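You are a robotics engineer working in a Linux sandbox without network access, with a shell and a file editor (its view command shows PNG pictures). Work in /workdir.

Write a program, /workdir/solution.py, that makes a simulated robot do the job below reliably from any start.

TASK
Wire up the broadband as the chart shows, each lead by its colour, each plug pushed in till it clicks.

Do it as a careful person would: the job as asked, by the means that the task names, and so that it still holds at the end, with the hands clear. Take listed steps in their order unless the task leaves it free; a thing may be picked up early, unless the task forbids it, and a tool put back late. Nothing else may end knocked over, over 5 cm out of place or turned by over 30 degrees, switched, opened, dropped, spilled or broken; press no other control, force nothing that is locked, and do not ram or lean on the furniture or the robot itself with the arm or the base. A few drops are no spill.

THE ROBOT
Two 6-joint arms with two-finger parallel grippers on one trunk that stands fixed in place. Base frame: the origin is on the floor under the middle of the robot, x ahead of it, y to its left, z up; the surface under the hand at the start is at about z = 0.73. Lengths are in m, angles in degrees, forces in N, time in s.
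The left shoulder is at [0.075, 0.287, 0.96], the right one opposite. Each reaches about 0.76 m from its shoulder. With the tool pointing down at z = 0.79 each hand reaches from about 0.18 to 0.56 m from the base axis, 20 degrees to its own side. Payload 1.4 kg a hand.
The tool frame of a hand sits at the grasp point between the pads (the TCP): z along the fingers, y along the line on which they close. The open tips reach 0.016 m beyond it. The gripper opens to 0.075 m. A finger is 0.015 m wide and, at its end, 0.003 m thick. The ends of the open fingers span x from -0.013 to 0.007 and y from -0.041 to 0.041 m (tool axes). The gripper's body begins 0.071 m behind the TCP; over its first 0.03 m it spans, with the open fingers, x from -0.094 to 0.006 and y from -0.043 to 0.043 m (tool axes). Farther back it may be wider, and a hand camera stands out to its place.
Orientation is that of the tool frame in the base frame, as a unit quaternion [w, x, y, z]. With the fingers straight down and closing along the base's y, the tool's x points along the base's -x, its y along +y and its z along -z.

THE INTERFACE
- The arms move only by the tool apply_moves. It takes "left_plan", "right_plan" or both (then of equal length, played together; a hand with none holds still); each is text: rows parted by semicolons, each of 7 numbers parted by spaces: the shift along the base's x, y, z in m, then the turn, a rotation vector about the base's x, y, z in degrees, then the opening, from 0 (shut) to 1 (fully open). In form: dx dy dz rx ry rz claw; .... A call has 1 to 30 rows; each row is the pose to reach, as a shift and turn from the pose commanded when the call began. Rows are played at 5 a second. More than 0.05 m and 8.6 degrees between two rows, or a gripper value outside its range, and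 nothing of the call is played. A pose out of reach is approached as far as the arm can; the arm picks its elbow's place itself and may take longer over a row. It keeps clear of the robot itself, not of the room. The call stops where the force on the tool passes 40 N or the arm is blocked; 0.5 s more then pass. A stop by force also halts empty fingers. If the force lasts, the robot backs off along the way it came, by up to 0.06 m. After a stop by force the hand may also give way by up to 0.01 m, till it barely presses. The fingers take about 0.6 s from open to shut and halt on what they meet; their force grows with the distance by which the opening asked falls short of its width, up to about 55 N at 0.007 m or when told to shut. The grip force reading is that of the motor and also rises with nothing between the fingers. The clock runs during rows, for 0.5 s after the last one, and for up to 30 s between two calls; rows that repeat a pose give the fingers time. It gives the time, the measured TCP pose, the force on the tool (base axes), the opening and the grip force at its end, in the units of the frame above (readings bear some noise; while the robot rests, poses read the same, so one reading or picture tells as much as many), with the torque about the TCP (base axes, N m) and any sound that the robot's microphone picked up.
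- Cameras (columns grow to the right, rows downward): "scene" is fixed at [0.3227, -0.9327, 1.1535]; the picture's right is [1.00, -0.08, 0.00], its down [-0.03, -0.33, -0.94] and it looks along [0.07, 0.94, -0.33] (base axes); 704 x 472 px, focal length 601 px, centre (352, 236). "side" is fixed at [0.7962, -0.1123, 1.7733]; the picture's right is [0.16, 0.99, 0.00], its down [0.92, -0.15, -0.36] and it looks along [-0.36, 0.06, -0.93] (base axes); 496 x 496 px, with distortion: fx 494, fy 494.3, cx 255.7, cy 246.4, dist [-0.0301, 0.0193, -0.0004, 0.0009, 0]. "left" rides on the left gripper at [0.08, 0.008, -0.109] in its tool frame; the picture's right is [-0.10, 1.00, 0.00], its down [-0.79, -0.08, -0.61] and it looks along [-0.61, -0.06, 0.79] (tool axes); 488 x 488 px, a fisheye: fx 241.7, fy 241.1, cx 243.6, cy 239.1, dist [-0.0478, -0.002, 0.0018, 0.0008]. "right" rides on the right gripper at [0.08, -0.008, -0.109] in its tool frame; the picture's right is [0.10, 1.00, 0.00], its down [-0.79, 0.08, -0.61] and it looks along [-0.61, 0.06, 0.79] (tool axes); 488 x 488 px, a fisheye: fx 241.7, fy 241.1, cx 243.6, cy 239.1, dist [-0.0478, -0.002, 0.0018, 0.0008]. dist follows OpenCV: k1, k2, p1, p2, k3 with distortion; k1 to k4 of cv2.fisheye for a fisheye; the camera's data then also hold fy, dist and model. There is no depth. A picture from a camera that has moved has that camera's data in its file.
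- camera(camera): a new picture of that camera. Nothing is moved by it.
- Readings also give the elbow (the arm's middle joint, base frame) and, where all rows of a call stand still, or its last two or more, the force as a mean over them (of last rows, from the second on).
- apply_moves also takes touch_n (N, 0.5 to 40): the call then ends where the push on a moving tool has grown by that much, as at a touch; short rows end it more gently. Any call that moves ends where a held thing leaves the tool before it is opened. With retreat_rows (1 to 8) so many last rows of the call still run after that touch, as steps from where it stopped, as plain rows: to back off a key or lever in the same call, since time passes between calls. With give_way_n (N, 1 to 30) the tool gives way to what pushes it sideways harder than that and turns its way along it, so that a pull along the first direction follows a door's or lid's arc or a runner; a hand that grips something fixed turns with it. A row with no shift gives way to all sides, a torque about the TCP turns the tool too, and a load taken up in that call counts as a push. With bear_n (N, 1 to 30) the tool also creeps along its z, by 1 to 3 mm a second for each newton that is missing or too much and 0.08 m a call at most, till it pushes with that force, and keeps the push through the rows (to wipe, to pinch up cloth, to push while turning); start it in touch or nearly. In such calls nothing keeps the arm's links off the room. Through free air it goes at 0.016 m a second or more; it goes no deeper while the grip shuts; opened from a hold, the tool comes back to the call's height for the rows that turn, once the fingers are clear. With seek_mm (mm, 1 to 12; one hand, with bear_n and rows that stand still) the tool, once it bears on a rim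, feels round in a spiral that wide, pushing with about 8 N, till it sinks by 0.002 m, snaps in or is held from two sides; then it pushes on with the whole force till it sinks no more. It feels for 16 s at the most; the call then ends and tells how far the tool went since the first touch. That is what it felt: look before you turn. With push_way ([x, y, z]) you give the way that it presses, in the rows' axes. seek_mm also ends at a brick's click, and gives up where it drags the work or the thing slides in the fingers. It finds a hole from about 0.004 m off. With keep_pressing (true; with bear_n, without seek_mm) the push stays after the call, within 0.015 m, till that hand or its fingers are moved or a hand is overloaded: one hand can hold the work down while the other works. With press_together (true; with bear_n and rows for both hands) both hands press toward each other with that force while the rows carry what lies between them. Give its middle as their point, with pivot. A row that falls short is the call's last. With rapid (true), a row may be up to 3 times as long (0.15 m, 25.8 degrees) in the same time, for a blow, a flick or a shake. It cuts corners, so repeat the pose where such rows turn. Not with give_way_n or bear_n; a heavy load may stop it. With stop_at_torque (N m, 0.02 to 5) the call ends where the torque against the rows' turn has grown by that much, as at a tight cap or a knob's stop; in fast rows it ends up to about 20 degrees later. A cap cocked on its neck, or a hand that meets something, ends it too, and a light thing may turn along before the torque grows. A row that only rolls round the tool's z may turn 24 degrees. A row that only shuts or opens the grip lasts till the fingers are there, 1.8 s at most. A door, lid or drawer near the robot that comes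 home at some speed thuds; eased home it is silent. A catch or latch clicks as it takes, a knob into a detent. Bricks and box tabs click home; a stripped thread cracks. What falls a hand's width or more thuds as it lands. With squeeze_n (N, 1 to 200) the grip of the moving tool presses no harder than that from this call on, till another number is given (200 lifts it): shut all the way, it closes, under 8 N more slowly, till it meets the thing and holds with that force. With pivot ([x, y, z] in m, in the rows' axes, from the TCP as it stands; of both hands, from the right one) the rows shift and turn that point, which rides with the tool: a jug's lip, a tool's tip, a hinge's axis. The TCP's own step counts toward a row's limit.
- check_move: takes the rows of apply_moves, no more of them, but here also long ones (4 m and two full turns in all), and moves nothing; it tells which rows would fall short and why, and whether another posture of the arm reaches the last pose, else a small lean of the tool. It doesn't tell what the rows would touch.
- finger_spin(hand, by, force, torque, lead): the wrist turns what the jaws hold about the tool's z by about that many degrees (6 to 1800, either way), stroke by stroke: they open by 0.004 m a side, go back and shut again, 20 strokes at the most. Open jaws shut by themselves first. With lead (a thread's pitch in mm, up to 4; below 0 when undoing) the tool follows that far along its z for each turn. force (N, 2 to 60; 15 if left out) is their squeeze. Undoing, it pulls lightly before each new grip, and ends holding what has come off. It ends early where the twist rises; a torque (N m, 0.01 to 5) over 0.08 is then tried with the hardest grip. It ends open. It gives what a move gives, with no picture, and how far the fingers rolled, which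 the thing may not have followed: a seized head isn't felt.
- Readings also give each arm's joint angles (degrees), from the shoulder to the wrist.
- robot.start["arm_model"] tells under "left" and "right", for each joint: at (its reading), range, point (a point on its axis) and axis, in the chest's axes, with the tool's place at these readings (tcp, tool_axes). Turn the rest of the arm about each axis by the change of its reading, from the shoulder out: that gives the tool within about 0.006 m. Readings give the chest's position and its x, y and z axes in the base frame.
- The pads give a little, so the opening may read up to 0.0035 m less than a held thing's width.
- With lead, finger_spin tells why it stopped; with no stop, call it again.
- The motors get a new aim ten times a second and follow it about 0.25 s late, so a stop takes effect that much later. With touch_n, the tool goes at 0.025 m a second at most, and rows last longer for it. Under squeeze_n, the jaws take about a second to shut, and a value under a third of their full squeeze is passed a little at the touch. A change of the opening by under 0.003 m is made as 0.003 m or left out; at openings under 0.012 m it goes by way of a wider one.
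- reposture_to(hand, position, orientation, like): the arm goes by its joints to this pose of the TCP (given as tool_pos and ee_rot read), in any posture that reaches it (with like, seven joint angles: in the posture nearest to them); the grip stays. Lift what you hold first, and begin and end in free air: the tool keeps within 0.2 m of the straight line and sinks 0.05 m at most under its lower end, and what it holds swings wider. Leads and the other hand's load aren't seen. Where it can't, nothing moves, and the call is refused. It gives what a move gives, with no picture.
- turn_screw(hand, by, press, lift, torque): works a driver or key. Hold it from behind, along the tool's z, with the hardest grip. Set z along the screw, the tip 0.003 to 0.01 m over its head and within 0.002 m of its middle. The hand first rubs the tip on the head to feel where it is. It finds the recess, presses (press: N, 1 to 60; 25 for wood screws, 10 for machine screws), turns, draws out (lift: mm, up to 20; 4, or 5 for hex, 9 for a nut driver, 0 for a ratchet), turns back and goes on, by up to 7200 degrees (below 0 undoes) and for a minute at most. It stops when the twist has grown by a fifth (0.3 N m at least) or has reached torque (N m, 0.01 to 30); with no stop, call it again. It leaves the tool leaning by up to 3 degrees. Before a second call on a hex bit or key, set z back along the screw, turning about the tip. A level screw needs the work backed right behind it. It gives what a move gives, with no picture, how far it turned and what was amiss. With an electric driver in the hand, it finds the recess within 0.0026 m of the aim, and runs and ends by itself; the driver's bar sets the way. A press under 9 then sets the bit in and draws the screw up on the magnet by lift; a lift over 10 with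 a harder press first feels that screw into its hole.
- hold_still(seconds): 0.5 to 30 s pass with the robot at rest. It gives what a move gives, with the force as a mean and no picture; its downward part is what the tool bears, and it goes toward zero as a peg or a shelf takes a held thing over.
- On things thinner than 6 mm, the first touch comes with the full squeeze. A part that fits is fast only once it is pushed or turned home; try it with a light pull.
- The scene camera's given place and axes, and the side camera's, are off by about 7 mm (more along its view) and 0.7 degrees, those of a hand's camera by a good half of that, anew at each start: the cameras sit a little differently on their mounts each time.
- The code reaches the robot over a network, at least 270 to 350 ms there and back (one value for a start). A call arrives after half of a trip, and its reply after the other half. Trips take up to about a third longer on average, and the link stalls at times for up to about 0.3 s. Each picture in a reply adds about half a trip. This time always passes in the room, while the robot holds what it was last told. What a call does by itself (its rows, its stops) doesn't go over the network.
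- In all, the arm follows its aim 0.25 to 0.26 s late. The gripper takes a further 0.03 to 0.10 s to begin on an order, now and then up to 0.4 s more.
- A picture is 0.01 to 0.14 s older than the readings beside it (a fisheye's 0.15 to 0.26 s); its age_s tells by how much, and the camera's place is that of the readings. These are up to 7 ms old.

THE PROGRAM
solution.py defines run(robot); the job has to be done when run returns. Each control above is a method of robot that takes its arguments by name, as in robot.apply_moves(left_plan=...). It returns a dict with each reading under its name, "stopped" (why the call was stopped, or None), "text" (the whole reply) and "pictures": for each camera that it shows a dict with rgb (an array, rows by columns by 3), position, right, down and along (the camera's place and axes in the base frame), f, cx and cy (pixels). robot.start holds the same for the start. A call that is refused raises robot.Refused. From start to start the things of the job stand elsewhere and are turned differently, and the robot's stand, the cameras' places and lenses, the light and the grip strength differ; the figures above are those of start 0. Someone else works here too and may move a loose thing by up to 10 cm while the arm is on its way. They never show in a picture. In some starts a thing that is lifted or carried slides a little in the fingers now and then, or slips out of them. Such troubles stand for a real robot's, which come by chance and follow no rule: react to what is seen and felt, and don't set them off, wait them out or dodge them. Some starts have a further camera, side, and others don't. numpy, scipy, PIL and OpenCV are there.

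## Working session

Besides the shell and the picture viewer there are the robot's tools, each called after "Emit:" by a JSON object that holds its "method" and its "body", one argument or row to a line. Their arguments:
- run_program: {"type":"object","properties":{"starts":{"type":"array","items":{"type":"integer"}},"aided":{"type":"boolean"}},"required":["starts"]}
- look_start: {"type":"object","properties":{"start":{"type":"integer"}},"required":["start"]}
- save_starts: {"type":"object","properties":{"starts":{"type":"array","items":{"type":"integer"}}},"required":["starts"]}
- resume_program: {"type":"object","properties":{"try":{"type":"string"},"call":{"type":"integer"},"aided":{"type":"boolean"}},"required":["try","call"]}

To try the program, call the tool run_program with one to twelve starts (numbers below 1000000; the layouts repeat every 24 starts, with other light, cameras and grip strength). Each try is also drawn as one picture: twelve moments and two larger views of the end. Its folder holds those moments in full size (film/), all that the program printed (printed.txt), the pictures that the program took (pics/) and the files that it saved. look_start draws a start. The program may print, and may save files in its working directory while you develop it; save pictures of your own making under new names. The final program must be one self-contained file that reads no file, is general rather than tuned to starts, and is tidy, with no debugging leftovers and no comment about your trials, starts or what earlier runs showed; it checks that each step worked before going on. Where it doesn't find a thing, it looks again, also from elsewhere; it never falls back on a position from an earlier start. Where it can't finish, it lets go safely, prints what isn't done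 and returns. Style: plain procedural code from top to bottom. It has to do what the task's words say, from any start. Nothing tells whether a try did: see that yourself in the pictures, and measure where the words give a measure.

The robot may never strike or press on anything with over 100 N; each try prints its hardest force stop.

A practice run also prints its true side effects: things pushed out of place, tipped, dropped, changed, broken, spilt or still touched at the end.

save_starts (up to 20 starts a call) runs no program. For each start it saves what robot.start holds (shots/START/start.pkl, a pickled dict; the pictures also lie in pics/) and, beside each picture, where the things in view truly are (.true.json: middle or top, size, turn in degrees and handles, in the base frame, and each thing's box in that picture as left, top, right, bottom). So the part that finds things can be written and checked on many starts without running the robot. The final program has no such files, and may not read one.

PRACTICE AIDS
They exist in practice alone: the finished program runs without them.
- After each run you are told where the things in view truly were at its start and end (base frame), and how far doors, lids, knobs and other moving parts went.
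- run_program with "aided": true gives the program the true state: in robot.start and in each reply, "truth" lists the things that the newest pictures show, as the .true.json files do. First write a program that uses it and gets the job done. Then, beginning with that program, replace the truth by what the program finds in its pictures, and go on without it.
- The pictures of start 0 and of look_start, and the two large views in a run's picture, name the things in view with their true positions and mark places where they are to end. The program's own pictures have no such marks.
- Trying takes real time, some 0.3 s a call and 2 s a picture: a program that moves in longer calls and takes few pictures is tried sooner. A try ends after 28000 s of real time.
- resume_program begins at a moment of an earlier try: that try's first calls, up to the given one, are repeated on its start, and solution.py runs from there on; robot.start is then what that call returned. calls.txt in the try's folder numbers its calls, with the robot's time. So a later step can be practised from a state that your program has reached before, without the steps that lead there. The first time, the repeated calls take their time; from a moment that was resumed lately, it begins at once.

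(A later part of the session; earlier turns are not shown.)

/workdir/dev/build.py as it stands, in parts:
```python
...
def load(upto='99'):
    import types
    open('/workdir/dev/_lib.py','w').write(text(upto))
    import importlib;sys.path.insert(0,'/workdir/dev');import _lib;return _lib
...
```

View /workdir/view/a.png

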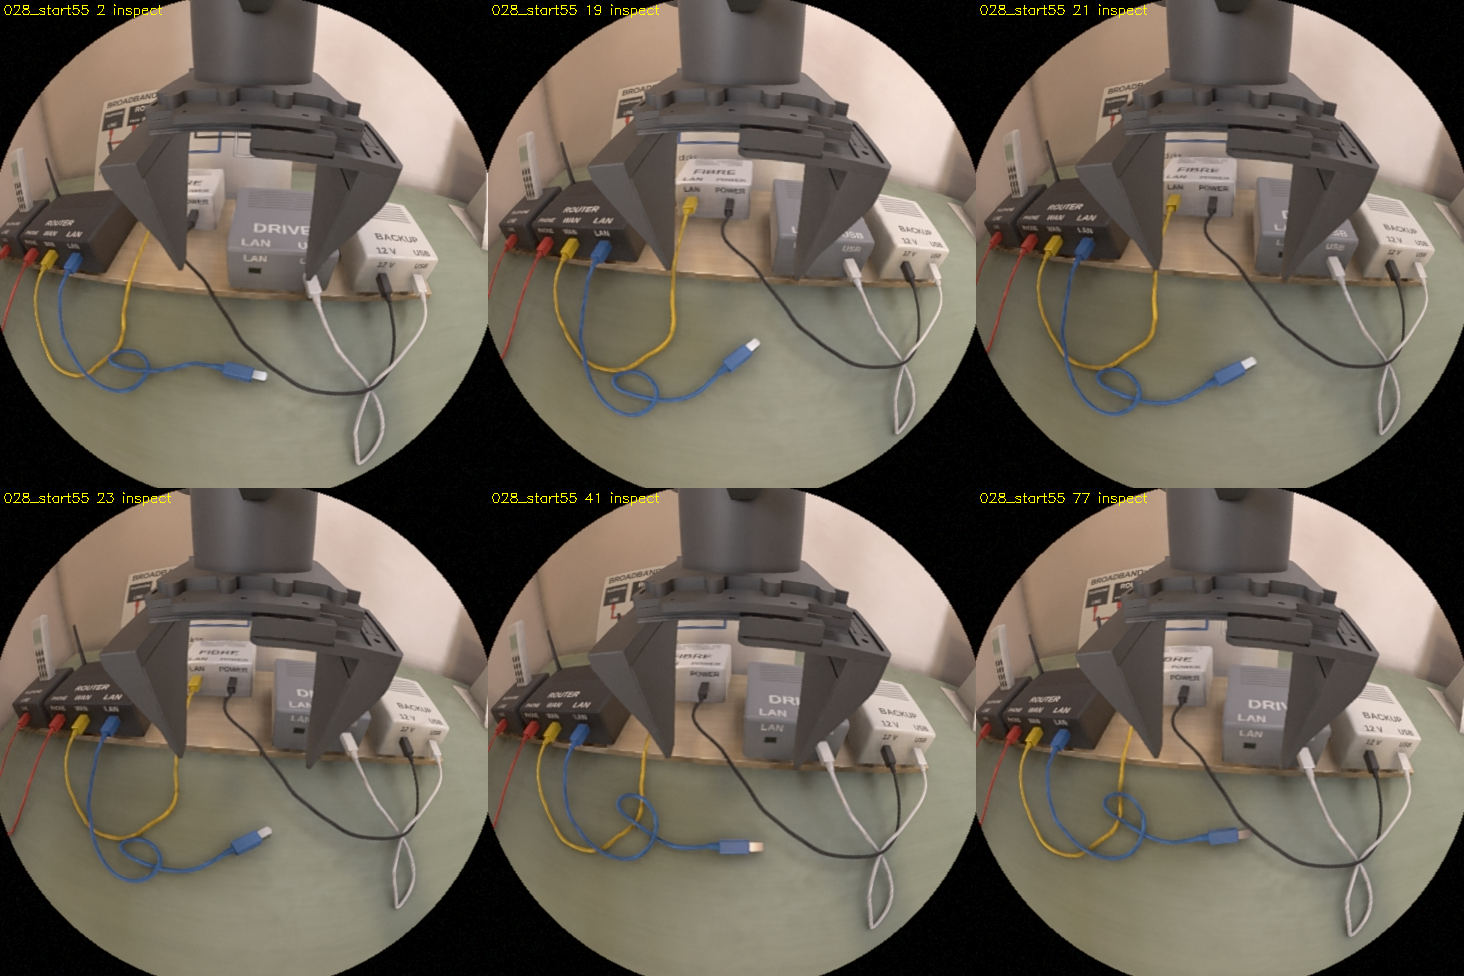

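```bash
cd /workdir; cat src/03_font.py | cut -c1-200; cat src/10_geom.py src/20_hand.py src/40_arm.py
```

```text
# Letters as an advance and pen strokes (x y x y ...), in hundredths of the type size.
LETTERS = {
    ' ': (28,),
    '1': (56, '12 52 30 63 30 6', '12 5 47 5'),
    '2': (56, '11 52 17 61 28 64 39 61 44 51 40 40 15 18 10 6 46 6'),
    'A': (72, '10 6 36 63 62 6', '20 23 52 23'),
    'B': (72, '42 36 52 39 56 49 54 59 43 63 14 63 14 6 44 6 56 9 61 20 57 31 42 36 14 36'),
    'C': (72, '61 53 52 62 39 64 20 57 11 35 20 12 39 5 53 8 62 17'),
    'D': (72, '14 6 14 63 36 63 54 56 61 35 54 13 37 6 14 6'),
    'E': (67, '56 63 14 63 14 6 57 6', '14 35 52 35'),
    'F': (61, '52 63 14 63 14 6', '14 32 50 32'),
    'H': (72, '14 6 14 63', '58 6 58 63', '14 35 58 35'),
    'I': (28, '14 63 14 6'),
    'K': (72, '14 6 14 63', '60 63 16 26', '32 37 62 6'),
    'L': (61, '14 63 14 6 52 6'),
    'N': (72, '14 6 14 63 58 6 58 63'),
    'O': (78, '39 64 59 57 67 35 59 12 39 5 19 12 11 35 19 57 39 64'),
    'P': (67, '14 6 14 63 42 63 53 58 56 47 52 35 41 30 14 30'),
    'R': (72, '14 6 14 63 45 63 56 58 59 48 55 37 44 32 14 32', '42 30 60 6'),
    'S': (67, '54 53 46 63 33 64 19 61 13 50 20 40 48 30 56 19 49 7 33 4 17 8 10 18'),
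    'T': (61, '7 63 54 63', '30 63 30 6'),
    'U': (72, '13 63 13 26 19 10 36 5 53 10 59 26 59 63'),
    'V': (67, '8 63 33 6 59 63'),
    'W': (94, '8 63 26 6 47 62 68 6 86 63'),
}


# ---------------------------------------------------------------- geometry and pictures

def pose(position=(0, 0, 0), turn=(0, 0, 0)):
    """Pose from a position and a rotation vector."""
    out = np.eye(4)
    out[:3, :3] = cv2.Rodrigues(np.radians(np.array(turn, float)))[0]
    out[:3, 3] = position
    return out


def turn_of(frame):
    return Rotation.from_matrix(frame[:3, :3]).as_rotvec(degrees=True)


def inverse(frame):
    return np.linalg.inv(frame)


def carry(frame, points):
    return np.asarray(points, float) @ frame[:3, :3].T + frame[:3, 3]


def unit(vectors):
    return vectors / (np.linalg.norm(vectors, axis=-1, keepdims=True) + 1e-12)


def nudged(frame, step, pivot=None):
    """The frame shifted by step[:3] and turned by step[3:] about the pivot (its own origin if none is given)."""
    pivot = frame[:3, 3] if pivot is None else pivot
    return pose(pivot + step[:3], step[3:]) @ pose(-pivot) @ frame


def lens(picture, points):
    """Pixels of points given in a fisheye camera's own frame."""
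    x, y, z = points[..., 0], points[..., 1], points[..., 2]
    radius = np.sqrt(x * x + y * y) + 1e-9
    angle = np.minimum(np.arctan2(radius, z), 1.5)
    k, square = [float(v) for v in picture['dist']], angle * angle
    scale = angle * (1 + square * (k[0] + square * (k[1] + square * (k[2] + square * k[3])))) / radius
    return np.stack([picture['f'] * scale * x + picture['cx'], picture['fy'] * scale * y + picture['cy']], -1)


def project(picture, camera, points):
    return lens(picture, (np.asarray(points, float) - camera[:3, 3]) @ camera[:3, :3])


def rays(picture, pixels):
    """Unit rays, in the camera's own frame, through the pixels."""
    x = (pixels[..., 0] - picture['cx']) / picture['f']
    y = (pixels[..., 1] - picture['cy']) / picture['fy']
    radius = np.hypot(x, y) + 1e-9
    k, angle = picture['dist'], radius
    for _ in range(6):
        square = angle * angle
        angle = radius / (1 + square * (k[0] + square * (k[1] + square * (k[2] + square * k[3]))))
    return np.stack([np.sin(angle) * x / radius, np.sin(angle) * y / radius, np.cos(angle)], -1)


def sample(image, pixels, how=cv2.INTER_LINEAR):
    """Image values at a two-dimensional array of pixels; zero outside the image."""
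    return cv2.remap(image, pixels.astype(np.float32), None, how)


def blurred(image, sigma):
    return cv2.GaussianBlur(image, (0, 0), sigma)


def disc(radius):
    return cv2.getStructuringElement(cv2.MORPH_ELLIPSE, (2 * int(round(radius)) + 1,) * 2)


def prepared(picture):
    """The picture with the forms of it that the searches below work on."""
    rgb = picture['rgb'].astype(np.float32)
    rows, columns = np.indices(rgb.shape[:2])
    inside = np.hypot(columns - picture['cx'], rows - picture['cy']) < LENS_RADIUS
    log = np.log(blurred(rgb, 0.8) + 12)
    tint = np.dstack([log.mean(2), log[..., 0] - log[..., 1], log[..., 1] - log[..., 2]])
    return dict(picture, colour=rgb, grey=rgb.mean(2), tint=tint, inside=inside)


def peak_offset(before, at, after):
    """Where the parabola through three neighbouring values has its top."""
    return np.clip(0.5 * (before - after) / np.minimum(before - 2 * at + after, -1e-9), -1, 1)


def find_edges(picture, camera, points, tangents, reach, image, signed):
    """Looks across each model edge for the strongest step; gives its pixel, the normal and the step's size."""
    pixels = project(picture, camera, points)
    along = unit(project(picture, camera, points + 0.1 * tangents) - pixels)
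    normals = np.stack([along[:, 1], -along[:, 0]], 1)
    offsets = np.arange(-reach - 1, reach + 1.01, 0.25)
    lines = pixels[:, None] + normals[:, None] * offsets[:, None]
    profile = sum(sample(image, lines + side * along[:, None], cv2.INTER_CUBIC) for side in (-1, 0, 1)) / 3
    profile = profile.reshape(len(points), len(offsets), -1)
    level = np.sqrt(np.abs(profile[:, 8:] + profile[:, :-8]).mean(2) + 10)
    change = profile[:, 8:] - profile[:, :-8]
    if signed:
        step = change.mean(2) / level
    else:
        step = np.sqrt(change.mean(2) ** 2 + 6 * change.var(2)) / level
    best, index = step.argmax(1), np.arange(len(points))
    inner = np.clip(best, 1, step.shape[1] - 2)
    offset = offsets[4:-4][inner] + 0.25 * peak_offset(*(step[index, inner + k] for k in (-1, 0, 1)))
    return pixels + normals * offset[:, None], normals, np.where(best == inner, step[index, inner], 0)


def solve(residuals, start, spread, softness, rounds=6):
    """Robust least squares, with a prior of the given spread about zero; also gives the covariance."""
    values, prior = np.array(start, float), np.diag(1 / np.square(np.array(spread, float)))
    for _ in range(rounds):
        errors = residuals(values)
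        slopes = np.array([residuals(values + 0.01 * e) - errors for e in np.eye(len(values))]).T / 0.01
        weighted = slopes.T / (1 + (errors / softness) ** 2)
        information = weighted @ slopes + prior
        values = values - np.linalg.solve(information, weighted @ errors + prior @ values)
    return values, np.linalg.inv(information)


# ---------------------------------------------------------------- the hand in its own camera

def finger_outline(hand, width, side):
    """One finger's outer and inner outline, as its hand's camera sees them, in the tool frame."""
    thickness, gap = FINGER_THICKNESS[side == SIDE[hand]], FINGER_GAP[side == SIDE[hand]]
    outer = np.array([[7.1, side * (width / 2 + t), z] for t, z in zip(thickness, FINGER_HEIGHTS)])
    inner = np.array([[x, side * (width / 2 + gap), z] for x, z in FINGER_FRONT])
    return outer, inner


def hand_edges(hand, width, mount):
    """Points and tangents on the outlines of the fingers and the wrist, the dark side to the tangent's right."""
    points, tangents = [], []
    for side in (1, -1):
        outer, inner = finger_outline(hand, width, side)
        for line, sense in [(outer, side)] + [(inner, -side)] * (width > 40):
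            for a, b in zip(line[:-1], line[1:]):
                points += [a + part * (b - a) for part in (0.15, 0.38, 0.62, 0.85)]
                tangents += [unit(b - a) * sense] * 4
        points.append([7.0, side * (width / 2 + 0.8), FINGER_TIP])
        tangents.append([0, 1, 0])
        offset = mount[:2, 3] - [WRIST_X, 0.24 * SIDE[hand]]
        angle = np.arctan2(offset[1], offset[0]) + side * np.arccos(WRIST_RADIUS / np.linalg.norm(offset))
        for z in np.linspace(-100, -122, 6):
            points.append([*(mount[:2, 3] - offset + WRIST_RADIUS * np.array([np.cos(angle), np.sin(angle)])), z])
            tangents.append([0, 0, -side])
    return np.array(points, float), np.array(tangents, float)


def fit_mount(hand, nominal, shots):
    """The camera's true pose in the tool frame from (picture, opening) pairs, and the share of edges that fit."""
    best = (nominal, 0.0)
    smooth = [blurred(picture['grey'], 0.7) for picture, _ in shots]
    for guess in [(0, 0, 0), (5, 0, 5), (-5, 0, -5), (5, 0, -5), (-5, 0, 5)]:
        step = np.array([*guess, 0, 0, 0], float)
        for reach in (14, 10, 6, 4, 2, 2):
            mount, found = nudged(nominal, step), []
            for (picture, width), image in zip(shots, smooth):
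                points, tangents = hand_edges(hand, width, mount)
                pixels, normals, strength = find_edges(picture, mount, points, tangents, reach, image, True)
                keep = strength > 0.8
                found.append((points[keep], pixels[keep], normals[keep]))
            points, pixels, normals = (np.concatenate(part) for part in zip(*found))

            def misfit(values):
                return ((project(shots[0][0], nudged(nominal, values), points) - pixels) * normals).sum(1) / 0.5

            step, _ = solve(misfit, step, [4, 4, 4, 0.3, 0.3, 0.3], 0.4 * reach, 4)
        share = np.sum(np.abs(misfit(step)) < 1) / sum(len(hand_edges(hand, w, mount)[0]) for _, w in shots)
        if share > best[1]:
            best = (nudged(nominal, step), share)
    return best


def hand_mask(picture, hand, mount, width):
    """Where the hand's own fingers and body hide the room."""
    mask = np.zeros(picture['grey'].shape, np.uint8)
    shapes = [HAND_BODY, HAND_WRIST]
    for side in (1, -1):
        outer, inner = finger_outline(hand, width, side)
        tip = [[x, side * (width / 2 + y), FINGER_TIP] for x in (7, -8) for y in (0, 2.5)]
        sections = [tip] + [[[x, y, z] for x in (a[0], -13 + 0.65 * (z - 10)) for y in (a[1], inner[0, 1])]
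                            for a in [*outer, outer[-1] - [0, 0, 12]] for z in [a[2]]]
        shapes += [a + b for a, b in zip(sections[:-1], sections[1:])]
    for shape in shapes:
        corners = np.round(project(picture, mount, shape) * 16).astype(np.int32)
        cv2.fillConvexPoly(mask, cv2.convexHull(corners), 1, shift=4)
    return mask > 0



# ---------------------------------------------------------------- the arms' geometry

def difference(a, b):
    """The shift and turn that take pose b to pose a."""
    return np.r_[a[:3, 3] - b[:3, 3], turn_of(a @ inverse(b))]


def arm_model(start, hand):
    """The arm's six joints and its tool in the base frame, at the start's readings."""
    model = start['arm_model'][hand]
    chest = pose(np.array(start['chest position']) * 1000)
    chest[:3, :3] = np.transpose(start['chest axes'])
    tool = pose(np.array(model['tcp']) * 1000, Rotation.from_matrix(np.transpose(model['tool_axes'])).as_rotvec(degrees=True))
    return {'at': np.array(model['at'])[JOINTS], 'range': np.array(model['range'])[JOINTS], 'tool': chest @ tool,
            'axes': unit(np.array(model['axis'])[JOINTS] @ chest[:3, :3].T),
            'points': carry(chest, np.array(model['point'])[JOINTS] * 1000)}


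def arm_pose(model, angles):
    """The tool's pose at these joint angles, and how a degree of each joint shifts and turns it."""
    frame, axes, points = np.eye(4), [], []
    for axis, point, change in zip(model['axes'], model['points'], angles - model['at']):
        axes.append(frame[:3, :3] @ axis)
        points.append(carry(frame, point))
        frame = frame @ pose(point, axis * change) @ pose(-point)
    tool = frame @ model['tool']
    return tool, np.c_[np.radians(np.cross(axes, tool[:3, 3] - np.array(points))), axes].T


def arm_angles(model, tool, offsets=0):
    """Joint angles for a pose of the tool, and how many degrees they keep from the limits (below zero: out of reach)."""
    angles = model['at'].copy()
    low, high = model['range'].T
    for _ in range(40):
        reached, slopes = arm_pose(model, angles + offsets)
        error = difference(tool, reached)
        if np.abs(error).max() < 0.01:
            return angles, min((angles - low).min(), (high - angles).min())
        step = np.linalg.solve(slopes.T @ slopes + 0.002 * np.eye(6), slopes.T @ error)
        angles = np.clip(angles + step * min(1, 20 / np.abs(step).max()), low - 15, high + 15)
    return angles, -15


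def tilted(pitch, yaw=0):
    """The tool with its fingers pointing down and, by the pitch, ahead; they close across the heading."""
    return pose(turn=(0, 0, yaw)) @ pose(turn=(0, 180 - pitch, 0))
```

```bash
cd /workdir; cat src/30_board.py src/55_held.py
```

```text
# ---------------------------------------------------------------- the board in a hand camera

def drawn_mark(half_size, draw):
    """A mark drawn finely and reduced to the matching grid; draw gets a canvas and a map from mm to its pixels."""
    columns, rows = (2 * int(np.ceil(h / GRID)) + 1 for h in half_size)
    canvas = np.zeros((rows * 8, columns * 8), np.uint8)
    middle = np.array([columns, rows]) * 4 - 0.5
    draw(canvas, lambda mm: np.round((middle + np.array(mm) * [1, -1] * 8 / GRID) * 16).astype(np.int32))
    return cv2.resize(canvas.astype(np.float32) / 255, (columns, rows), interpolation=cv2.INTER_AREA)


def word_mark(text, size):
    length = sum(LETTERS[letter][0] for letter in text)

    def draw(canvas, to_pixels):
        left = -length / 2
        for letter in text:
            for stroke in LETTERS[letter][1:]:
                points = (np.array(stroke.split(), float).reshape(-1, 2) + [left, -34.5]) * size / 100
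                cv2.polylines(canvas, [to_pixels(points)], False, 255, int(0.13 * size * 8 / GRID), shift=4)
            left += LETTERS[letter][0]

    return drawn_mark((length * size / 200 + 1, 0.345 * size + 2), draw)


def hole_mark(kind, outlined):
    half = np.array(HOLES[kind]) / 2
    angles = np.radians(np.arange(0, 360, 15))
    shape = np.c_[np.cos(angles), np.sin(angles)] if kind == 'barrel' else np.array([[1, 1], [-1, 1], [-1, -1], [1, -1]])

    def draw(canvas, to_pixels):
        if outlined:
            cv2.fillPoly(canvas, [to_pixels(shape * (half + 1))], 255, shift=4)
        cv2.fillPoly(canvas, [to_pixels(shape * half)], 0 if outlined else 255, shift=4)

    return drawn_mark(half + 3.5, draw)


def board_marks():
    """The words and sockets on the devices: middle, the way down their rows, and how they look."""
    marks = []
    for device, face, text, y, place, size in PRINT:
        box, ink = BOXES[device], 1 if device in DARK_DEVICES else -1
        middle, down = ([box[0], y, place], [0, 0, -1]) if face == 'front' else ([place, y, box[5]], [-1, 0, 0])
        marks.append((np.array(middle, float), np.array(down, float), ink * word_mark(text, size)))
    for (device, _), (kind, y, z) in SOCKETS.items():
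        outlined = device in ('TELEPHONE', 'ROUTER')
        look = hole_mark(kind, outlined) * (1 if outlined else -1)
        marks.append((np.array([BOXES[device][0], y, z], float), np.array([0, 0, -1.0]), look))
    return marks


def first_hit(origin, directions):
    """For rays from the origin: how far (in their lengths) the nearest box is, its index and the axis of the face."""
    corners = np.array(list(BOXES.values()), float)[:, :6].reshape(-1, 3, 2)
    spans = (corners[None] - origin[:, None]) / (directions[:, None, :, None] + 1e-12)
    enter, leave = spans.min(3), spans.max(3).min(2)
    distance = np.where((enter.max(2) < leave) & (leave > 0), enter.max(2), np.inf)
    box, index = distance.argmin(1), np.arange(len(directions))
    return distance[index, box], box, enter[index, box].argmax(1)


def board_outline(eye):
    """Points and tangents on those edges of the boxes that stand out against what lies behind them."""
    points, tangents = [], []
    for name, box in BOXES.items():
        radius = box[6]
        core = np.reshape(box[:6], (3, 2)) + [radius, -radius]
        for axis, ends in itertools.product(range(3), itertools.product((0, 1), repeat=2)):
            others = [a for a in range(3) if a != axis]
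            corner, outward = np.zeros(3), np.zeros(3)
            corner[others], outward[others] = core[others, ends], np.array(ends) * 2 - 1
            facing = ((eye - corner) * outward)[others] > radius
            if facing[0] == facing[1] or core[axis, 1] - core[axis, 0] < 20:
                continue
            normal = unit(np.cross(corner - eye, np.eye(3)[axis]))
            corner += radius * normal * np.sign(normal @ outward)
            for place in np.arange(core[axis, 0] + 4, core[axis, 1] - 3, 14 if name == 'board' else 8):
                points.append(corner + place * np.eye(3)[axis])
                tangents.append(np.eye(3)[axis])
    points, tangents = np.array(points), np.array(tangents)
    seen = first_hit(eye, points - eye)[0] > 1 - 6 / np.linalg.norm(points - eye, axis=1)
    return points[seen], tangents[seen]


def match_marks(picture, camera, marks, clear, reach):
    """Finds the marks within reach pixels of where the camera pose puts them: index, pixel and likeness."""
    found, across = [], np.array([0, -1.0, 0])
    eye = camera[:3, 3]
    for index, (middle, down, look) in enumerate(marks):
        centre, right, below = project(picture, camera, [middle, middle + across, middle + down])
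        scale = np.linalg.norm([right - centre, below - centre], axis=1)
        if scale.min() < 0.3 or np.cross(across, down) @ (middle - eye) < 0 or np.abs(centre - 244).max() > 250:
            continue
        margin = np.minimum(np.ceil(reach / scale / GRID).astype(int) + 1, 50)
        u, v = ((np.arange(n + 2 * m) - (n - 1) / 2 - m) * GRID for n, m in zip(look.shape[::-1], margin))
        points = middle + u[None, :, None] * across + v[:, None, None] * down
        pixels = project(picture, camera, points)
        inner = np.s_[margin[1]:-margin[1], margin[0]:-margin[0]]
        mask = (sample(clear, pixels[inner]) > 0.99).astype(np.float32)
        sigma = 0.9 / scale / GRID
        template = cv2.GaussianBlur(look, (0, 0), sigmaX=sigma[0], sigmaY=sigma[1], borderType=cv2.BORDER_CONSTANT)
        share = (np.abs(template) * mask).sum() / np.abs(template).sum()
        if share < 0.5 or first_hit(eye, (middle - eye)[None])[0][0] < 0.98:
            continue
        patch = sample(picture['grey'], pixels, cv2.INTER_CUBIC)
        score = np.nan_to_num(cv2.matchTemplate(patch, template, cv2.TM_CCOEFF_NORMED, mask=mask), posinf=0, neginf=0)
        row, column = np.unravel_index(score.argmax(), score.shape)
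        if 0 < row < score.shape[0] - 1 and 0 < column < score.shape[1] - 1 and score[row, column] > 0.55:
            shift_u = column - margin[0] + peak_offset(*score[row, column - 1:column + 2])
            shift_v = row - margin[1] + peak_offset(*score[row - 1:row + 2, column])
            pixel = project(picture, camera, middle + GRID * (shift_u * across + shift_v * down))
            found.append((index, pixel, min(score[row, column], 1.0) * share ** 0.25))
    return found


def track_board(picture, prior, marks, hidden, reaches, spread):
    """Refines the camera's pose in the board's frame; gives it, the marks that agree with it and its covariance."""
    step, pivot = np.zeros(6), carry(prior, [0, 0, 100])
    smooth = blurred(picture['colour'], 0.7)
    for reach in reaches:
        camera = nudged(prior, step, pivot)
        size = 2 * min(reach, 4) + 1
        clear = cv2.erode((picture['inside'] & ~hidden).astype(np.float32), np.ones((size, size)))
        found = match_marks(picture, camera, marks, clear, reach)
        middles = np.array([marks[index][0] for index, _, _ in found]).reshape(-1, 3)
        centres = np.array([pixel for _, pixel, _ in found]).reshape(-1, 2)
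        trust = np.array([1 / (0.15 + 1.5 * (1 - likeness)) for _, _, likeness in found])[:, None]
        points, tangents = board_outline(camera[:3, 3])
        seen = sample(clear, project(picture, camera, points)[None])[0] > 0.99
        if not seen.any():
            return prior, 0, np.diag(np.square(spread))
        pixels, normals, strength = find_edges(picture, camera, points[seen], tangents[seen], reach, smooth, False)
        keep = strength > 0.7
        points, pixels, normals = points[seen][keep], pixels[keep], normals[keep]

        def misfit(values):
            moved = nudged(prior, values, pivot)
            edges = ((project(picture, moved, points) - pixels) * normals).sum(1) / 1.2
            return np.r_[((project(picture, moved, middles) - centres) * trust).ravel(), edges]

        for softness in (reach, 1):
            step, covariance = solve(misfit, step, spread, np.r_[np.full(centres.size, 1.5), np.full(len(points), 0.5)] * softness, 4)
    camera = nudged(prior, step, pivot)
    agreeing = np.linalg.norm(project(picture, camera, middles) - centres, axis=1) < 1.2
    return camera, int(agreeing.sum()), covariance


def search_board(picture, camera, hidden, seed):
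    """The camera's rough pose in the board's frame, from its pose in the robot's, by the board's pattern of colours."""
    random = np.random.default_rng(seed)
    eye = np.array([-300, camera[1, 3], 250])
    aims = random.uniform([-50, -440, 0], [150, 440, 70], (1200, 3)) * np.where(np.arange(1200) % 2, 1, [[0.3], [1], [0.4]]).T
    directions = aims - eye
    distance, box, axis = first_hit(eye, directions)
    on_table = np.isinf(distance)
    points = eye + directions * np.where(on_table, -eye[2] / directions[:, 2], distance)[:, None]
    light = np.where(on_table, 0, np.array([0.3, -1, -1, 0.5, -0.1, 0.5])[box] - 0.3 * (axis != 2))
    red = np.where(on_table, -0.1, np.array([0.25, 0.05, 0.05, 0.07, 0.03, 0.07])[box])
    keep = np.flatnonzero(points[:, 0] < 190)[:700]
    points, expected = points[keep].astype(np.float32), np.c_[light, red][keep].astype(np.float32)
    image = np.dstack([blurred(picture['tint'][..., :2].copy(), 1.5), picture['inside'] & ~hidden]).astype(np.float32)
    start = pose(-np.array(BOARD_NEAR, float)) @ camera
    mean, spread = np.zeros(6), np.diag([45.0, 110, 10, 4, 4, 6]) ** 2
    for count in (4000, 2000, 1000, 600, 600, 600, 600, 600, 600, 600):
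        steps = random.multivariate_normal(mean, spread, count)
        axes = (Rotation.from_rotvec(steps[:, 3:], degrees=True).as_matrix() @ start[:3, :3]).astype(np.float32)
        seen = sample(image, lens(picture, (points - (start[:3, 3] + steps[:, None, :3]).astype(np.float32)) @ axes))
        weight = seen[..., 2:] / (seen[..., 2:].sum(1, keepdims=True) + 1e-6)
        a, b = (v - (v * weight).sum(1, keepdims=True) for v in (seen[..., :2], expected[None]))
        likeness = (a * b * weight).sum(1) / np.sqrt((a * a * weight).sum(1) * (b * b * weight).sum(1) + 1e-12)
        best = steps[np.argsort(-likeness.sum(1) * np.minimum(seen[..., 2].mean(1) / 0.35, 1))[:40]]
        mean, spread = best[:20].mean(0), 1.3 * np.cov(best.T)
    return nudged(start, mean)



# ---------------------------------------------------------------- a plug seen from behind

def ground_likeness(view, tint):
    """How much tints look like the table or the board in this view, in light or shade."""
    change = (tint - view['ground'])[..., 1:]
    nearest = np.clip(change @ WOOD_TINT / (WOOD_TINT @ WOOD_TINT), 0, 1.3)[..., None] * WOOD_TINT
    return np.exp(-np.square((change - nearest) / (0.08, 0.11)).sum(-1))


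def cross_edges(view, kind, plug):
    """Seen from behind, a plug's cross edges lie at angles about its y axis through the camera. Gives the camera's
    place in the plug's frame, angles, and at each how plain an edge is and how much ground shows, both for a strip
    over the middle and for one beside the boot."""
    width, height = PLUGS[kind][:2]
    camera = inverse(plug) @ view['camera']
    eye = camera[:3, 3]
    corners = np.array([[-BODY, height / 2], [0, height / 2 + 1]]) - eye[::2]
    rear, front = np.arctan2(corners[:, 1], corners[:, 0])
    angles = np.arange(rear - 0.3, front + 0.2, 0.0008)
    reach = np.interp(angles, [rear, max(front, rear + 0.01)], np.linalg.norm(corners, axis=1))
    plainness, ground = [], []
    for across in (np.linspace(-1, 1, 9) * (width / 2 - 2.5), np.outer([-1, 1], np.linspace(3.9, width / 2 - 1.2, 4)).ravel()):
        pixels = project(view['picture'], camera, np.stack(np.broadcast_arrays(
            (eye[0] + reach * np.cos(angles))[:, None], across, (eye[2] + reach * np.sin(angles))[:, None]), -1))
        strip = np.sqrt(np.abs(sample(view['picture']['colour'], pixels, cv2.INTER_CUBIC)) + 5)
        steps = np.gradient(gaussian_filter1d(strip, 4, axis=0), axis=0) * 10
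        step = (np.median(steps, 1) + steps.mean(1)) / 2
        plainness.append(np.log1p(np.sqrt(step.mean(1) ** 2 + 4 * step.var(1)) / 0.15))
        ground.append(ground_likeness(view, sample(view['picture']['tint'], pixels).mean(1)))
    return eye, angles, plainness, ground


def fit_from_behind(view, kind, plug, steps, trust):
    """The likeliest of the given steps (ahead, up, nose down) of a plug about its middle, and how well it fits.
    The trust says how strongly small steps are preferred."""
    width, height, length, _, nose_height = PLUGS[kind]
    eye, angles, (middle, sides), (middle_ground, sides_ground) = cross_edges(view, kind, plug)
    ahead, up, turn = steps.T[..., None] * [[[1]], [[1]], [[np.pi / 180]]]

    def angle_of(x, z):
        x = np.array(x, float) + BODY / 2
        return np.arctan2(up - x * np.sin(turn) + z * np.cos(turn) - eye[2], ahead - BODY / 2 + x * np.cos(turn) + z * np.sin(turn) - eye[0])

    def between(low, high, values):
        return np.interp(np.linspace(low, high, 12), angles, values)

    top = height / 2 - ROUNDING
    nose, front, rear, bottom = angle_of([length, -ROUNDING, ROUNDING - BODY, ROUNDING - BODY], np.array([nose_height / 2, top, top, -top])).T
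    shown, highest = np.clip((front - rear) / 0.02, 0, 1), np.maximum(front, rear)
    score = (np.interp(highest, angles, middle) + np.interp(bottom, angles, sides) + shown * (np.interp(rear, angles, middle) - 0.7)
             + 0.5 * np.clip((nose - highest) / 0.012, 0, 1) * (np.interp(nose, angles, middle) - 1.2))
    for low, high, plainness, weight in ((rear, front, middle, np.clip((front - rear) / 0.02 - 1, 0, 1)), (bottom, rear, sides, 0.6)):
        inside = between(low + 0.014, high - 0.014, plainness)
        score -= weight * (inside.max(0) + inside.mean(0) - 1) / 2
    score += 1.5 * (between(highest, highest + 0.03, middle_ground) - 2 * between(highest - 0.04, highest, middle_ground)).mean(0)
    score += (between(bottom - 0.03, bottom, sides_ground) - between(bottom, bottom + 0.03, sides_ground)).mean(0)
    best = np.argmax(score - trust * (np.log1p(np.square(steps / (2, 1, 2)).sum(1)) + np.square(steps[:, 0] / 4)))
    return plug @ nudged(np.eye(4), np.array([steps[best, 0], 0, steps[best, 1], 0, steps[best, 2], 0]), np.array([-BODY / 2, 0, 0])), score[best]


def fit_held(view, kind, plug, trust):
    """Where a plug sits between the fingers, from where it was thought to sit, and how well that fits."""
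    grid = np.stack(np.meshgrid(np.arange(-4, 4.1, 1), np.arange(-6, 6.1, 0.2), np.arange(-30, 30.1, 1)), -1)
    return fit_from_behind(view, kind, plug, grid.reshape(-1, 3), trust)
```

```bash
cd /workdir; cat src/50_plugs.py
```

```text
# ---------------------------------------------------------------- plugs on the table

def lead_likeness(change):
    """By colour, how much pixels look like that lead (1) and not like the table (0), from their change of tint."""
    light, red, yellow = np.moveaxis(change, -1, 0)
    raw = {'red': (red - 0.5 * np.maximum(yellow, 0)) / 0.9, 'yellow': yellow, 'blue': -(red + 1.2 * yellow) / 1.1}
    coloured = np.clip(4 * np.max(list(raw.values()), 0) - 0.9, 0, 1)
    raw['white'] = (light + 1.5 * np.clip(red - yellow, -0.1, 0.2)) / 0.62 * (1 - coloured)
    raw['black'] = np.minimum((0.7 * red - yellow) / 0.2 + 1.5 * np.maximum(-light - 0.6, 0), -light / 0.34) * (1 - coloured)
    return {colour: np.clip(2 * value - 0.5, 0, 1).astype(np.float32) for colour, value in raw.items()}


def in_view(view, pixels):
    return sample((view['picture']['inside'] & ~view['hidden']).astype(np.float32), pixels) > 0.99


def on_board(points):
    return (points[..., 0] > BOXES['board'][0] - 1) & (np.abs(points[..., 1]) < BOXES['board'][3] + 15)


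def table_map(view, middle, half, cell):
    """The table about a point as seen from above: where it is in view, and where it looks like each lead."""
    xs, ys = (m + np.arange(-h, h + 0.01, cell) for m, h in zip(middle[:2], half))
    points = np.stack(np.broadcast_arrays(xs[:, None], ys[None], PLUG_LEVEL), -1)
    pixels = project(view['picture'], view['camera'], points)
    seen = in_view(view, pixels) & (points[..., 0] > TABLE_EDGE) & ~on_board(points)
    tint = sample(view['picture']['tint'], pixels)
    usual = np.median(tint[seen], 0) if seen.any() else np.zeros(3)
    tint[~seen] = usual
    coded = np.clip((tint - usual) * 100 + 128.5, 0, 255).astype(np.uint8)
    table = (cv2.medianBlur(coded, 2 * int(35 / cell) + 1) - 128.0) / 100 + usual
    return {'corner': points[0, 0, :2], 'cell': cell, 'seen': seen, 'eye': view['camera'][:3, 3], **lead_likeness(tint - table)}


def map_values(table, layer, points):
    """A layer of the map at a two-dimensional array of places."""
    return sample(np.asarray(layer, np.float32), ((points[..., :2] - table['corner']) / table['cell'])[..., ::-1])


def on_map(eye, points):
    """Where points at any height show on a map that was made from this eye."""
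    offsets = np.asarray(points) - eye
    return eye[:2] + offsets[:, :2] * (PLUG_LEVEL - eye[2]) / np.minimum(offsets[:, 2:], -1)


def distances(table, masks):
    """For each cell of the map, how far it is from the nearest of the masks; 40 at the most."""
    free = ~np.any([np.zeros_like(table['seen']), *masks], 0)
    return cv2.distanceTransform(free.astype(np.uint8), cv2.DIST_L2, 5).clip(0, 40 / table['cell']) * table['cell']


def ring(x, radius):
    angles = np.radians(np.arange(0, 360, 30))
    return np.c_[np.full(12, x), radius * np.cos(angles), radius * np.sin(angles)]


def block(x, width, height, chamfer=0):
    return np.array([[x, a * (width / 2 - p), b * (height / 2 - q)]
                     for a in (-1, 1) for b in (-1, 1) for p, q in ((0, chamfer), (chamfer, 0))])


def plug_parts(kind):
    """A plug's convex parts, by their corners."""
    width, height, length, *nose = PLUGS[kind]
    return {'nose': np.r_[ring(0, nose[0] / 2), ring(length, nose[0] / 2)] if kind == 'barrel' else np.r_[block(0, *nose), block(length, *nose)],
            'body': np.r_[block(-0.3, width, height, 0.6), block(0.3 - BODY, width, height, 0.6)],
            'boot': np.r_[ring(-BODY, 4.3), ring(-BODY - BOOT, 2.9)],
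            'cord': np.r_[ring(-BODY - BOOT, 2.2), ring(-BODY - BOOT - 12, 2.2)]}


def lying(kind, x, y, heading):
    """The pose of a plug that lies flat with its body's middle at x, y."""
    return pose((x, y, PLUGS[kind][1] / 2), (0, 0, heading)) @ pose((BODY / 2, 0, 0))


def trailing(kind, place, origin):
    """The pose of a plug that lies at a place and points away from where its cord comes from."""
    return lying(kind, *place[:2], np.degrees(np.arctan2(place[1] - origin[1], place[0] - origin[0])))


def middle_of(plug):
    return carry(plug, [-BODY / 2, 0, 0])


def boot_of(plug):
    return carry(plug, [-BODY - BOOT, 0, 0])[:2]


def plug_line(plug):
    return carry(plug, [[0, 0, 0], [-BODY - BOOT, 0, 0]])


def heading_of(frame):
    return np.degrees(np.arctan2(frame[1, 0], frame[0, 0]))


def plug_pattern(table, colour, kind, place, heading):
    """How a lying plug shows on the map, centred on its body: positive on the plug, negative just round it."""
    cell = table['cell']
    half, parts, shapes = int(48 / cell), plug_parts(kind), {}
    parts['top'] = parts['body'][parts['body'][:, 2] > 0]
    parts['ahead'] = np.r_[ring(PLUGS[kind][2] + 5, 4), ring(PLUGS[kind][2] + 16, 4)]
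    for name, corners in parts.items():
        flat = on_map(table['eye'], carry(lying(kind, *place, heading), corners))
        canvas = np.zeros((6 * half + 3, 6 * half + 3), np.uint8)
        hull = cv2.convexHull(np.round((((flat - place) / cell + half) * 3 + 1)[:, ::-1] * 16).astype(np.int32))
        shapes[name] = cv2.fillConvexPoly(canvas, hull, 1, shift=4)
    white = colour == 'white'
    pattern = -1.0 * (cv2.distanceTransform(1 - (shapes['body'] | shapes['boot']), cv2.DIST_L2, 3) < 3 * 3.5 / cell)
    pattern[shapes['ahead'] > 0] = -0.5
    pattern[cv2.dilate(shapes['nose'] * white | shapes['cord'], np.ones((3, 3)), iterations=int(3 / cell)) > 0] = 0
    for name, weight in (('cord', 0.5), ('body', 0.1 if white else 0.7), ('boot', 1), ('top', 1)):
        pattern[shapes[name] > 0] = weight
    return cv2.resize(pattern.astype(np.float32), (2 * half + 1,) * 2, interpolation=cv2.INTER_AREA)


def other_leads(table, colour):
    return np.max([table[other] for other in CHART if other != colour], 0) > 0.5


def match_plug(table, colour, kind, place, headings, reach):
    """The best fit of a lying plug within reach of a place: its score (1 at best) and its pose."""
    cell, best = table['cell'], (-1, None)
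    evidence = (2 * table[colour] - 1) * (table['seen'] & ~other_leads(table, colour))
    size = 2 * (int(48 / cell) + int(reach / cell) + 1) + 1
    centre = np.round((np.array(place) - table['corner']) / cell)
    window = cv2.warpAffine(evidence, np.c_[np.eye(2), size // 2 - centre[::-1]], (size, size))
    for heading in headings:
        pattern = plug_pattern(table, colour, kind, np.array(place), heading)
        score = cv2.matchTemplate(window, pattern, cv2.TM_CCORR) / np.abs(pattern).sum()
        row, column = np.array(np.unravel_index(score[1:-1, 1:-1].argmax(), score[1:-1, 1:-1].shape)) + 1
        if score[row, column] > best[0]:
            shift = np.array([row + peak_offset(*score[row - 1:row + 2, column]),
                              column + peak_offset(*score[row, column - 1:column + 2])]) - len(score) // 2
            best = (score[row, column], lying(kind, *(table['corner'] + (centre + shift) * cell), heading))
    return best


def refit_plug(table, colour, kind, plug, reach):
    """Fits a plug anew near where it was thought to lie."""
    for turns in (np.arange(-16, 17, 4), np.arange(-3, 4, 1)):
        score, plug = match_plug(table, colour, kind, middle_of(plug)[:2], heading_of(plug) + turns, reach)
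        reach = 2
    return score, plug


def find_plugs(table, colour):
    """The plugs of one colour that lie on the map: each one's pose, and how well each of the lead's kinds fits it."""
    cell, kinds = table['cell'], list(dict.fromkeys(SOCKETS[socket][0] for socket in CHART[colour]))
    own = (table[colour] > 0.5) & table['seen']
    own |= (cv2.morphologyEx(own.astype(np.uint8), cv2.MORPH_CLOSE, disc(4.5 / cell)) > 0) & (
        cv2.dilate(other_leads(table, colour).astype(np.uint8), disc(2 / cell)) > 0)
    depth, found = blurred(distances(table, [~own]), 2 / cell), []
    for _ in range(5):
        row, column = np.unravel_index(depth.argmax(), depth.shape)
        if depth[row, column] < 3.3:
            break
        cv2.circle(depth, (int(column), int(row)), int(19 / cell), 0, -1)
        _, rough = match_plug(table, colour, kinds[0], table['corner'] + np.array([row, column]) * cell, range(0, 360, 15), 9)
        turned = lying(kinds[0], *middle_of(rough)[:2], heading_of(rough) + 180)
        _, rough = max((refit_plug(table, colour, kinds[0], way, 6) for way in (rough, turned)), key=lambda fit: fit[0])
        fits = {kind: refit_plug(table, colour, kind, rough, 4) for kind in kinds}
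        score, plug = max(fits.values(), key=lambda fit: fit[0])
        if score > LEAST_FIT[colour]:
            found.append((plug, {kind: fit[0] for kind, fit in fits.items()}))
    return found


# ---------------------------------------------------------------- cords on the table

def trace_cord(table, colour, start, headings, length=CORD):
    """Follows a cord back from a place where it has one of the headings, for as long as it shows.
    Gives a row of x, y and heading for every 5 mm."""
    shown = np.sqrt(blurred(table[colour] * table['seen'], 1.2 / table['cell']))
    hidden = cv2.dilate(other_leads(table, colour).astype(np.uint8), disc(1.5 / table['cell'])) | ~table['seen']
    evidence, turns = np.maximum(shown, 0.3 * hidden).astype(np.float32), np.arange(-20, 21, 4)
    lines, scores = np.array([[[*start, heading]] for heading in headings], float), np.zeros(len(headings))
    best, best_score = lines[0], 0
    for _ in range(int(length / 5)):
        turned = lines[:, -1, 2:] + turns
        places = lines[:, -1:, :2] - 5 * np.stack([np.cos(np.radians(turned)), np.sin(np.radians(turned))], -1)
        ends = np.dstack([places, turned]).reshape(-1, 3)
        totals = (scores[:, None] + map_values(table, evidence, places) - 0.35 - np.square(turns / 32)).ravel()
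        ranks = np.argsort(-totals)[:600]
        kept = ranks[np.sort(np.unique(np.round(ends[ranks] / (1.5, 1.5, 6)), axis=0, return_index=True)[1])[:120]]
        lines, scores = np.concatenate([lines[kept // len(turns)], ends[kept, None]], 1), totals[kept]
        if scores[0] > best_score:
            best, best_score = lines[0], scores[0]
        elif scores[0] < best_score - 4:
            break
    return best


def with_cord(table, colour, plug):
    """A lying plug and its cord; the plug turned round if a cord leaves it only at the other end."""
    cord = trace_cord(table, colour, boot_of(plug), [heading_of(plug)])
    turned = plug @ pose((-BODY, 0, 0), (0, 0, 180))
    other = trace_cord(table, colour, boot_of(turned), [heading_of(turned)]) if len(cord) < 8 else cord
    return (turned, other) if len(other) > len(cord) + 10 else (plug, cord)


def cord_ends(table, colour):
    """Both ends of each longer stretch of a cord on the map, as x, y and the heading out of it."""
    cells, ends = np.argwhere(lead_mask(table, table[colour])), []
    for cell in cells[len(cells) // 8::len(cells) // 4 + 1]:
        x, y, heading = trace_cord(table, colour, table['corner'] + cell * table['cell'], range(0, 360, 15))[-1]
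        cord = trace_cord(table, colour, (x, y), [heading + 180])
        ends += [cord[1], cord[-2] + [0, 0, 180]] if len(cord) > 16 else []
    return ends


def lead_mask(table, likeness):
    """Where a lead plainly shows, without specks and glints."""
    shown = ((likeness > 0.4) & table['seen']).astype(np.uint8)
    _, labels, boxes, _ = cv2.connectedComponentsWithStats(cv2.morphologyEx(shown, cv2.MORPH_OPEN, disc(1 / table['cell'])))
    return (labels > 0) & (np.hypot(boxes[:, 2], boxes[:, 3]) * table['cell'] > 24)[labels]


def covers_of(table, colour, plug, cord):
    """Where other leads lie on a plug or its cord: how far behind the boot, and their colour."""
    line = np.r_[[plug[:2, 3]], cord[:, :2]]
    arcs = np.r_[-BODY - BOOT, 5 * np.arange(len(cord))]
    places = np.arange(arcs[0], arcs[-1])
    points = np.stack([np.interp(places, arcs, values) for values in line.T], -1)[None]
    hidden, found = map_values(table, table[colour], points)[0] < 0.2, []
    for other in set(CHART) - {colour}:
        over = hidden & (map_values(table, lead_mask(table, table[other]), points)[0] > 0.6)
        found += [(place, other) for place in places[1:][over[1:] & over[:-1]]]
    return sorted(found)


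def drawn_on(table, line, width):
    """The cells of the map that a line of this width covers."""
    cells = np.round((np.array(line) - table['corner']) / table['cell'])[:, ::-1].astype(np.int32)
    return cv2.polylines(np.zeros(table['seen'].shape, np.uint8), [cells], False, 1, int(width / table['cell'])) > 0


def site_of(table, socket, plugs, seated):
    """What lies about a plug: its cord, the other leads, and maps of the distance to them: to all (room), to their plugs
    and those with an end in a socket (high_room), and to the stretches that hang down from there (air)."""
    colour, plug = COLOUR[socket], plugs[socket]
    cord = trace_cord(table, colour, boot_of(plug), [heading_of(plug)], 250)
    own = drawn_on(table, carry(plug, [[2, 0, 0], [-BODY, 0, 0]])[:, :2], 26) | drawn_on(table, [middle_of(plug)[:2], *cord[:, :2]], 18)
    masks = {other: lead_mask(table, table[other] * ~(own & (other == colour))) for other in CHART}
    for other in set(plugs) - {socket}:
        masks[COLOUR[other]] |= drawn_on(table, plug_line(plugs[other])[:, :2], 14) & ~table['seen']
    hanging = [masks[COLOUR[end]] & drawn_on(table, on_map(table['eye'], plug_line(socket_pose(end))), 170) for end in seated]
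    bodies = [cv2.morphologyEx(mask.astype(np.uint8), cv2.MORPH_OPEN, disc(4 / table['cell'])) for mask in masks.values()]
    return SimpleNamespace(table=table, plug=plug, cord=cord, masks=masks, room=distances(table, masks.values()),
                           high_room=distances(table, bodies + [masks[COLOUR[end]] for end in seated]), air=distances(table, hanging))


def room_about(site, layer, plug, rear, front, width):
    """The least distance in a rectangle that is given in a plug's frame."""
    points = np.stack(np.broadcast_arrays(np.linspace(rear, front, 14)[:, None], np.linspace(-width, width, 14) / 2, 0), -1)
    return map_values(site.table, layer, carry(plug, points)).min()
```

```bash
cd /workdir; ls shots/0 shots/0/pics; python - <<'E'
import json
d=json.load(open('/workdir/shots/0/pics/000_left.true.json'))
d=d if isinstance(d,list) else d.get('things',d)
for t in d: print(t)
E
cat dev/mont.py; ls view
```

```text
shots/0:
pics
start.pkl

shots/0/pics:
000_left.json
000_left.png
000_left.true.json
000_right.json
000_right.png
000_right.true.json
000_scene.json
000_scene.png
000_scene.true.json
000_side.json
000_side.png
000_side.true.json
{'name': 'yellow lead', 'centre': [0.348, 0.034, 0.732], 'corners': [[0.268, 0.013, 0.732], [0.417, -0.037, 0.736], [0.467, 0.045, 0.736], [0.286, 0.074, 0.732]], 'top_z': 0.736, 'box': [181, 136, 238, 235]}
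{'name': 'yellow plug', 'centre': [0.487, 0.033, 0.736], 'size': [0.015, 0.013, 0.051], 'yaw': -121.0, 'tilt': 90, 'foot_top_z': [0.73, 0.743], 'box': [212, 235, 226, 253]}
{'name': 'yellow plug', 'centre': [0.437, -0.049, 0.736], 'size': [0.015, 0.013, 0.051], 'yaw': -122.0, 'tilt': 90, 'foot_top_z': [0.73, 0.743]}
{'name': 'blue lead', 'centre': [0.292, 0.138, 0.733], 'corners': [[0.221, 0.116, 0.732], [0.385, 0.079, 0.736], [0.396, 0.174, 0.736], [0.227, 0.177, 0.732]], 'top_z': 0.736, 'box': [237, 103, 304, 202]}
{'name': 'blue plug', 'centre': [0.419, 0.171, 0.736], 'size': [0.015, 0.013, 0.051], 'yaw': -97.0, 'tilt': 90, 'foot_top_z': [0.73, 0.743], 'box': [281, 201, 292, 224]}
{'name': 'blue plug', 'centre': [0.408, 0.076, 0.736], 'size': [0.015, 0.013, 0.051], 'yaw': -97.0, 'tilt': 90, 'foot_top_z': [0.73, 0.743], 'box': [233, 197, 241, 221]}
{'name': 'black lead', 'centre': [0.261, -0.361, 0.732], 'corners': [[0.186, -0.343, 0.729], [0.2, -0.405, 0.73], [0.368, -0.388, 0.736], [0.348, -0.294, 0.736]], 'top_z': 0.736, 'box': [20, 123, 87, 216]}
{'name': 'black plug', 'centre': [0.37, -0.289, 0.736], 'size': [0.012, 0.012, 0.048], 'yaw': -78.0, 'tilt': 90, 'foot_top_z': [0.73, 0.742], 'box': [71, 199, 84, 217]}
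{'name': 'black plug', 'centre': [0.389, -0.383, 0.736], 'size': [0.012, 0.012, 0.048], 'yaw': -78.0, 'tilt': 90, 'foot_top_z': [0.73, 0.742], 'box': [51, 210, 62, 227]}
{'name': 'red lead', 'centre': [0.383, 0.193, 0.732], 'corners': [[0.324, 0.228, 0.732], [0.315, 0.155, 0.732], [0.486, 0.151, 0.736], [0.479, 0.247, 0.736]], 'top_z': 0.736, 'box': [270, 152, 327, 239]}
{'name': 'red plug', 'centre': [0.503, 0.249, 0.736], 'size': [0.015, 0.013, 0.051], 'yaw': -86.0, 'tilt': 90, 'foot_top_z': [0.73, 0.743]}
{'name': 'red plug', 'centre': [0.509, 0.153, 0.736], 'size': [0.015, 0.013, 0.051], 'yaw': -86.0, 'tilt': 90, 'foot_top_z': [0.73, 0.743], 'box': [272, 239, 279, 258]}
{'name': 'white lead', 'centre': [0.333, -0.245, 0.732], 'corners': [[0.254, -0.233, 0.732], [0.273, -0.29, 0.732], [0.446, -0.266, 0.734], [0.413, -0.176, 0.735]], 'top_z': 0.735, 'box': [60, 146, 128, 235]}
{'name': 'white plug', 'centre': [0.434, -0.168, 0.735], 'size': [0.016, 0.01, 0.047], 'yaw': -70.0, 'tilt': 90, 'foot_top_z': [0.73, 0.74], 'box': [120, 218, 135, 237]}
{'name': 'white plug', 'centre': [0.465, -0.259, 0.734], 'size': [0.013, 0.009, 0.044], 'yaw': -70.0, 'tilt': 90, 'foot_top_z': [0.73, 0.739], 'box': [95, 233, 107, 248]}
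import sys,cv2,numpy as np
def mont(files,out,cols=3,scale=1.0,labels=None):
    ims=[cv2.imread(f) if isinstance(f,str) else f for f in files]
    ims=[cv2.resize(i,None,fx=scale,fy=scale,interpolation=cv2.INTER_CUBIC if scale>1 else cv2.INTER_AREA) for i in ims]
    h=max(i.shape[0] for i in ims);w=max(i.shape[1] for i in ims)
    rows=(len(ims)+cols-1)//cols
    M=np.zeros((rows*h,cols*w,3),np.uint8)
    for k,i in enumerate(ims):
        r,c=divmod(k,cols);M[r*h:r*h+i.shape[0],c*w:c*w+i.shape[1]]=i
        t=labels[k] if labels else (files[k][-40:] if isinstance(files[k],str) else str(k))
        cv2.putText(M,t,(c*w+3,r*h+14),0,0.45,(0,255,255),1)
    cv2.imwrite(out,M)
if __name__=='__main__':
    mont(sys.argv[4:],sys.argv[1],int(sys.argv[2]),float(sys.argv[3]))
a.png
b.png
```

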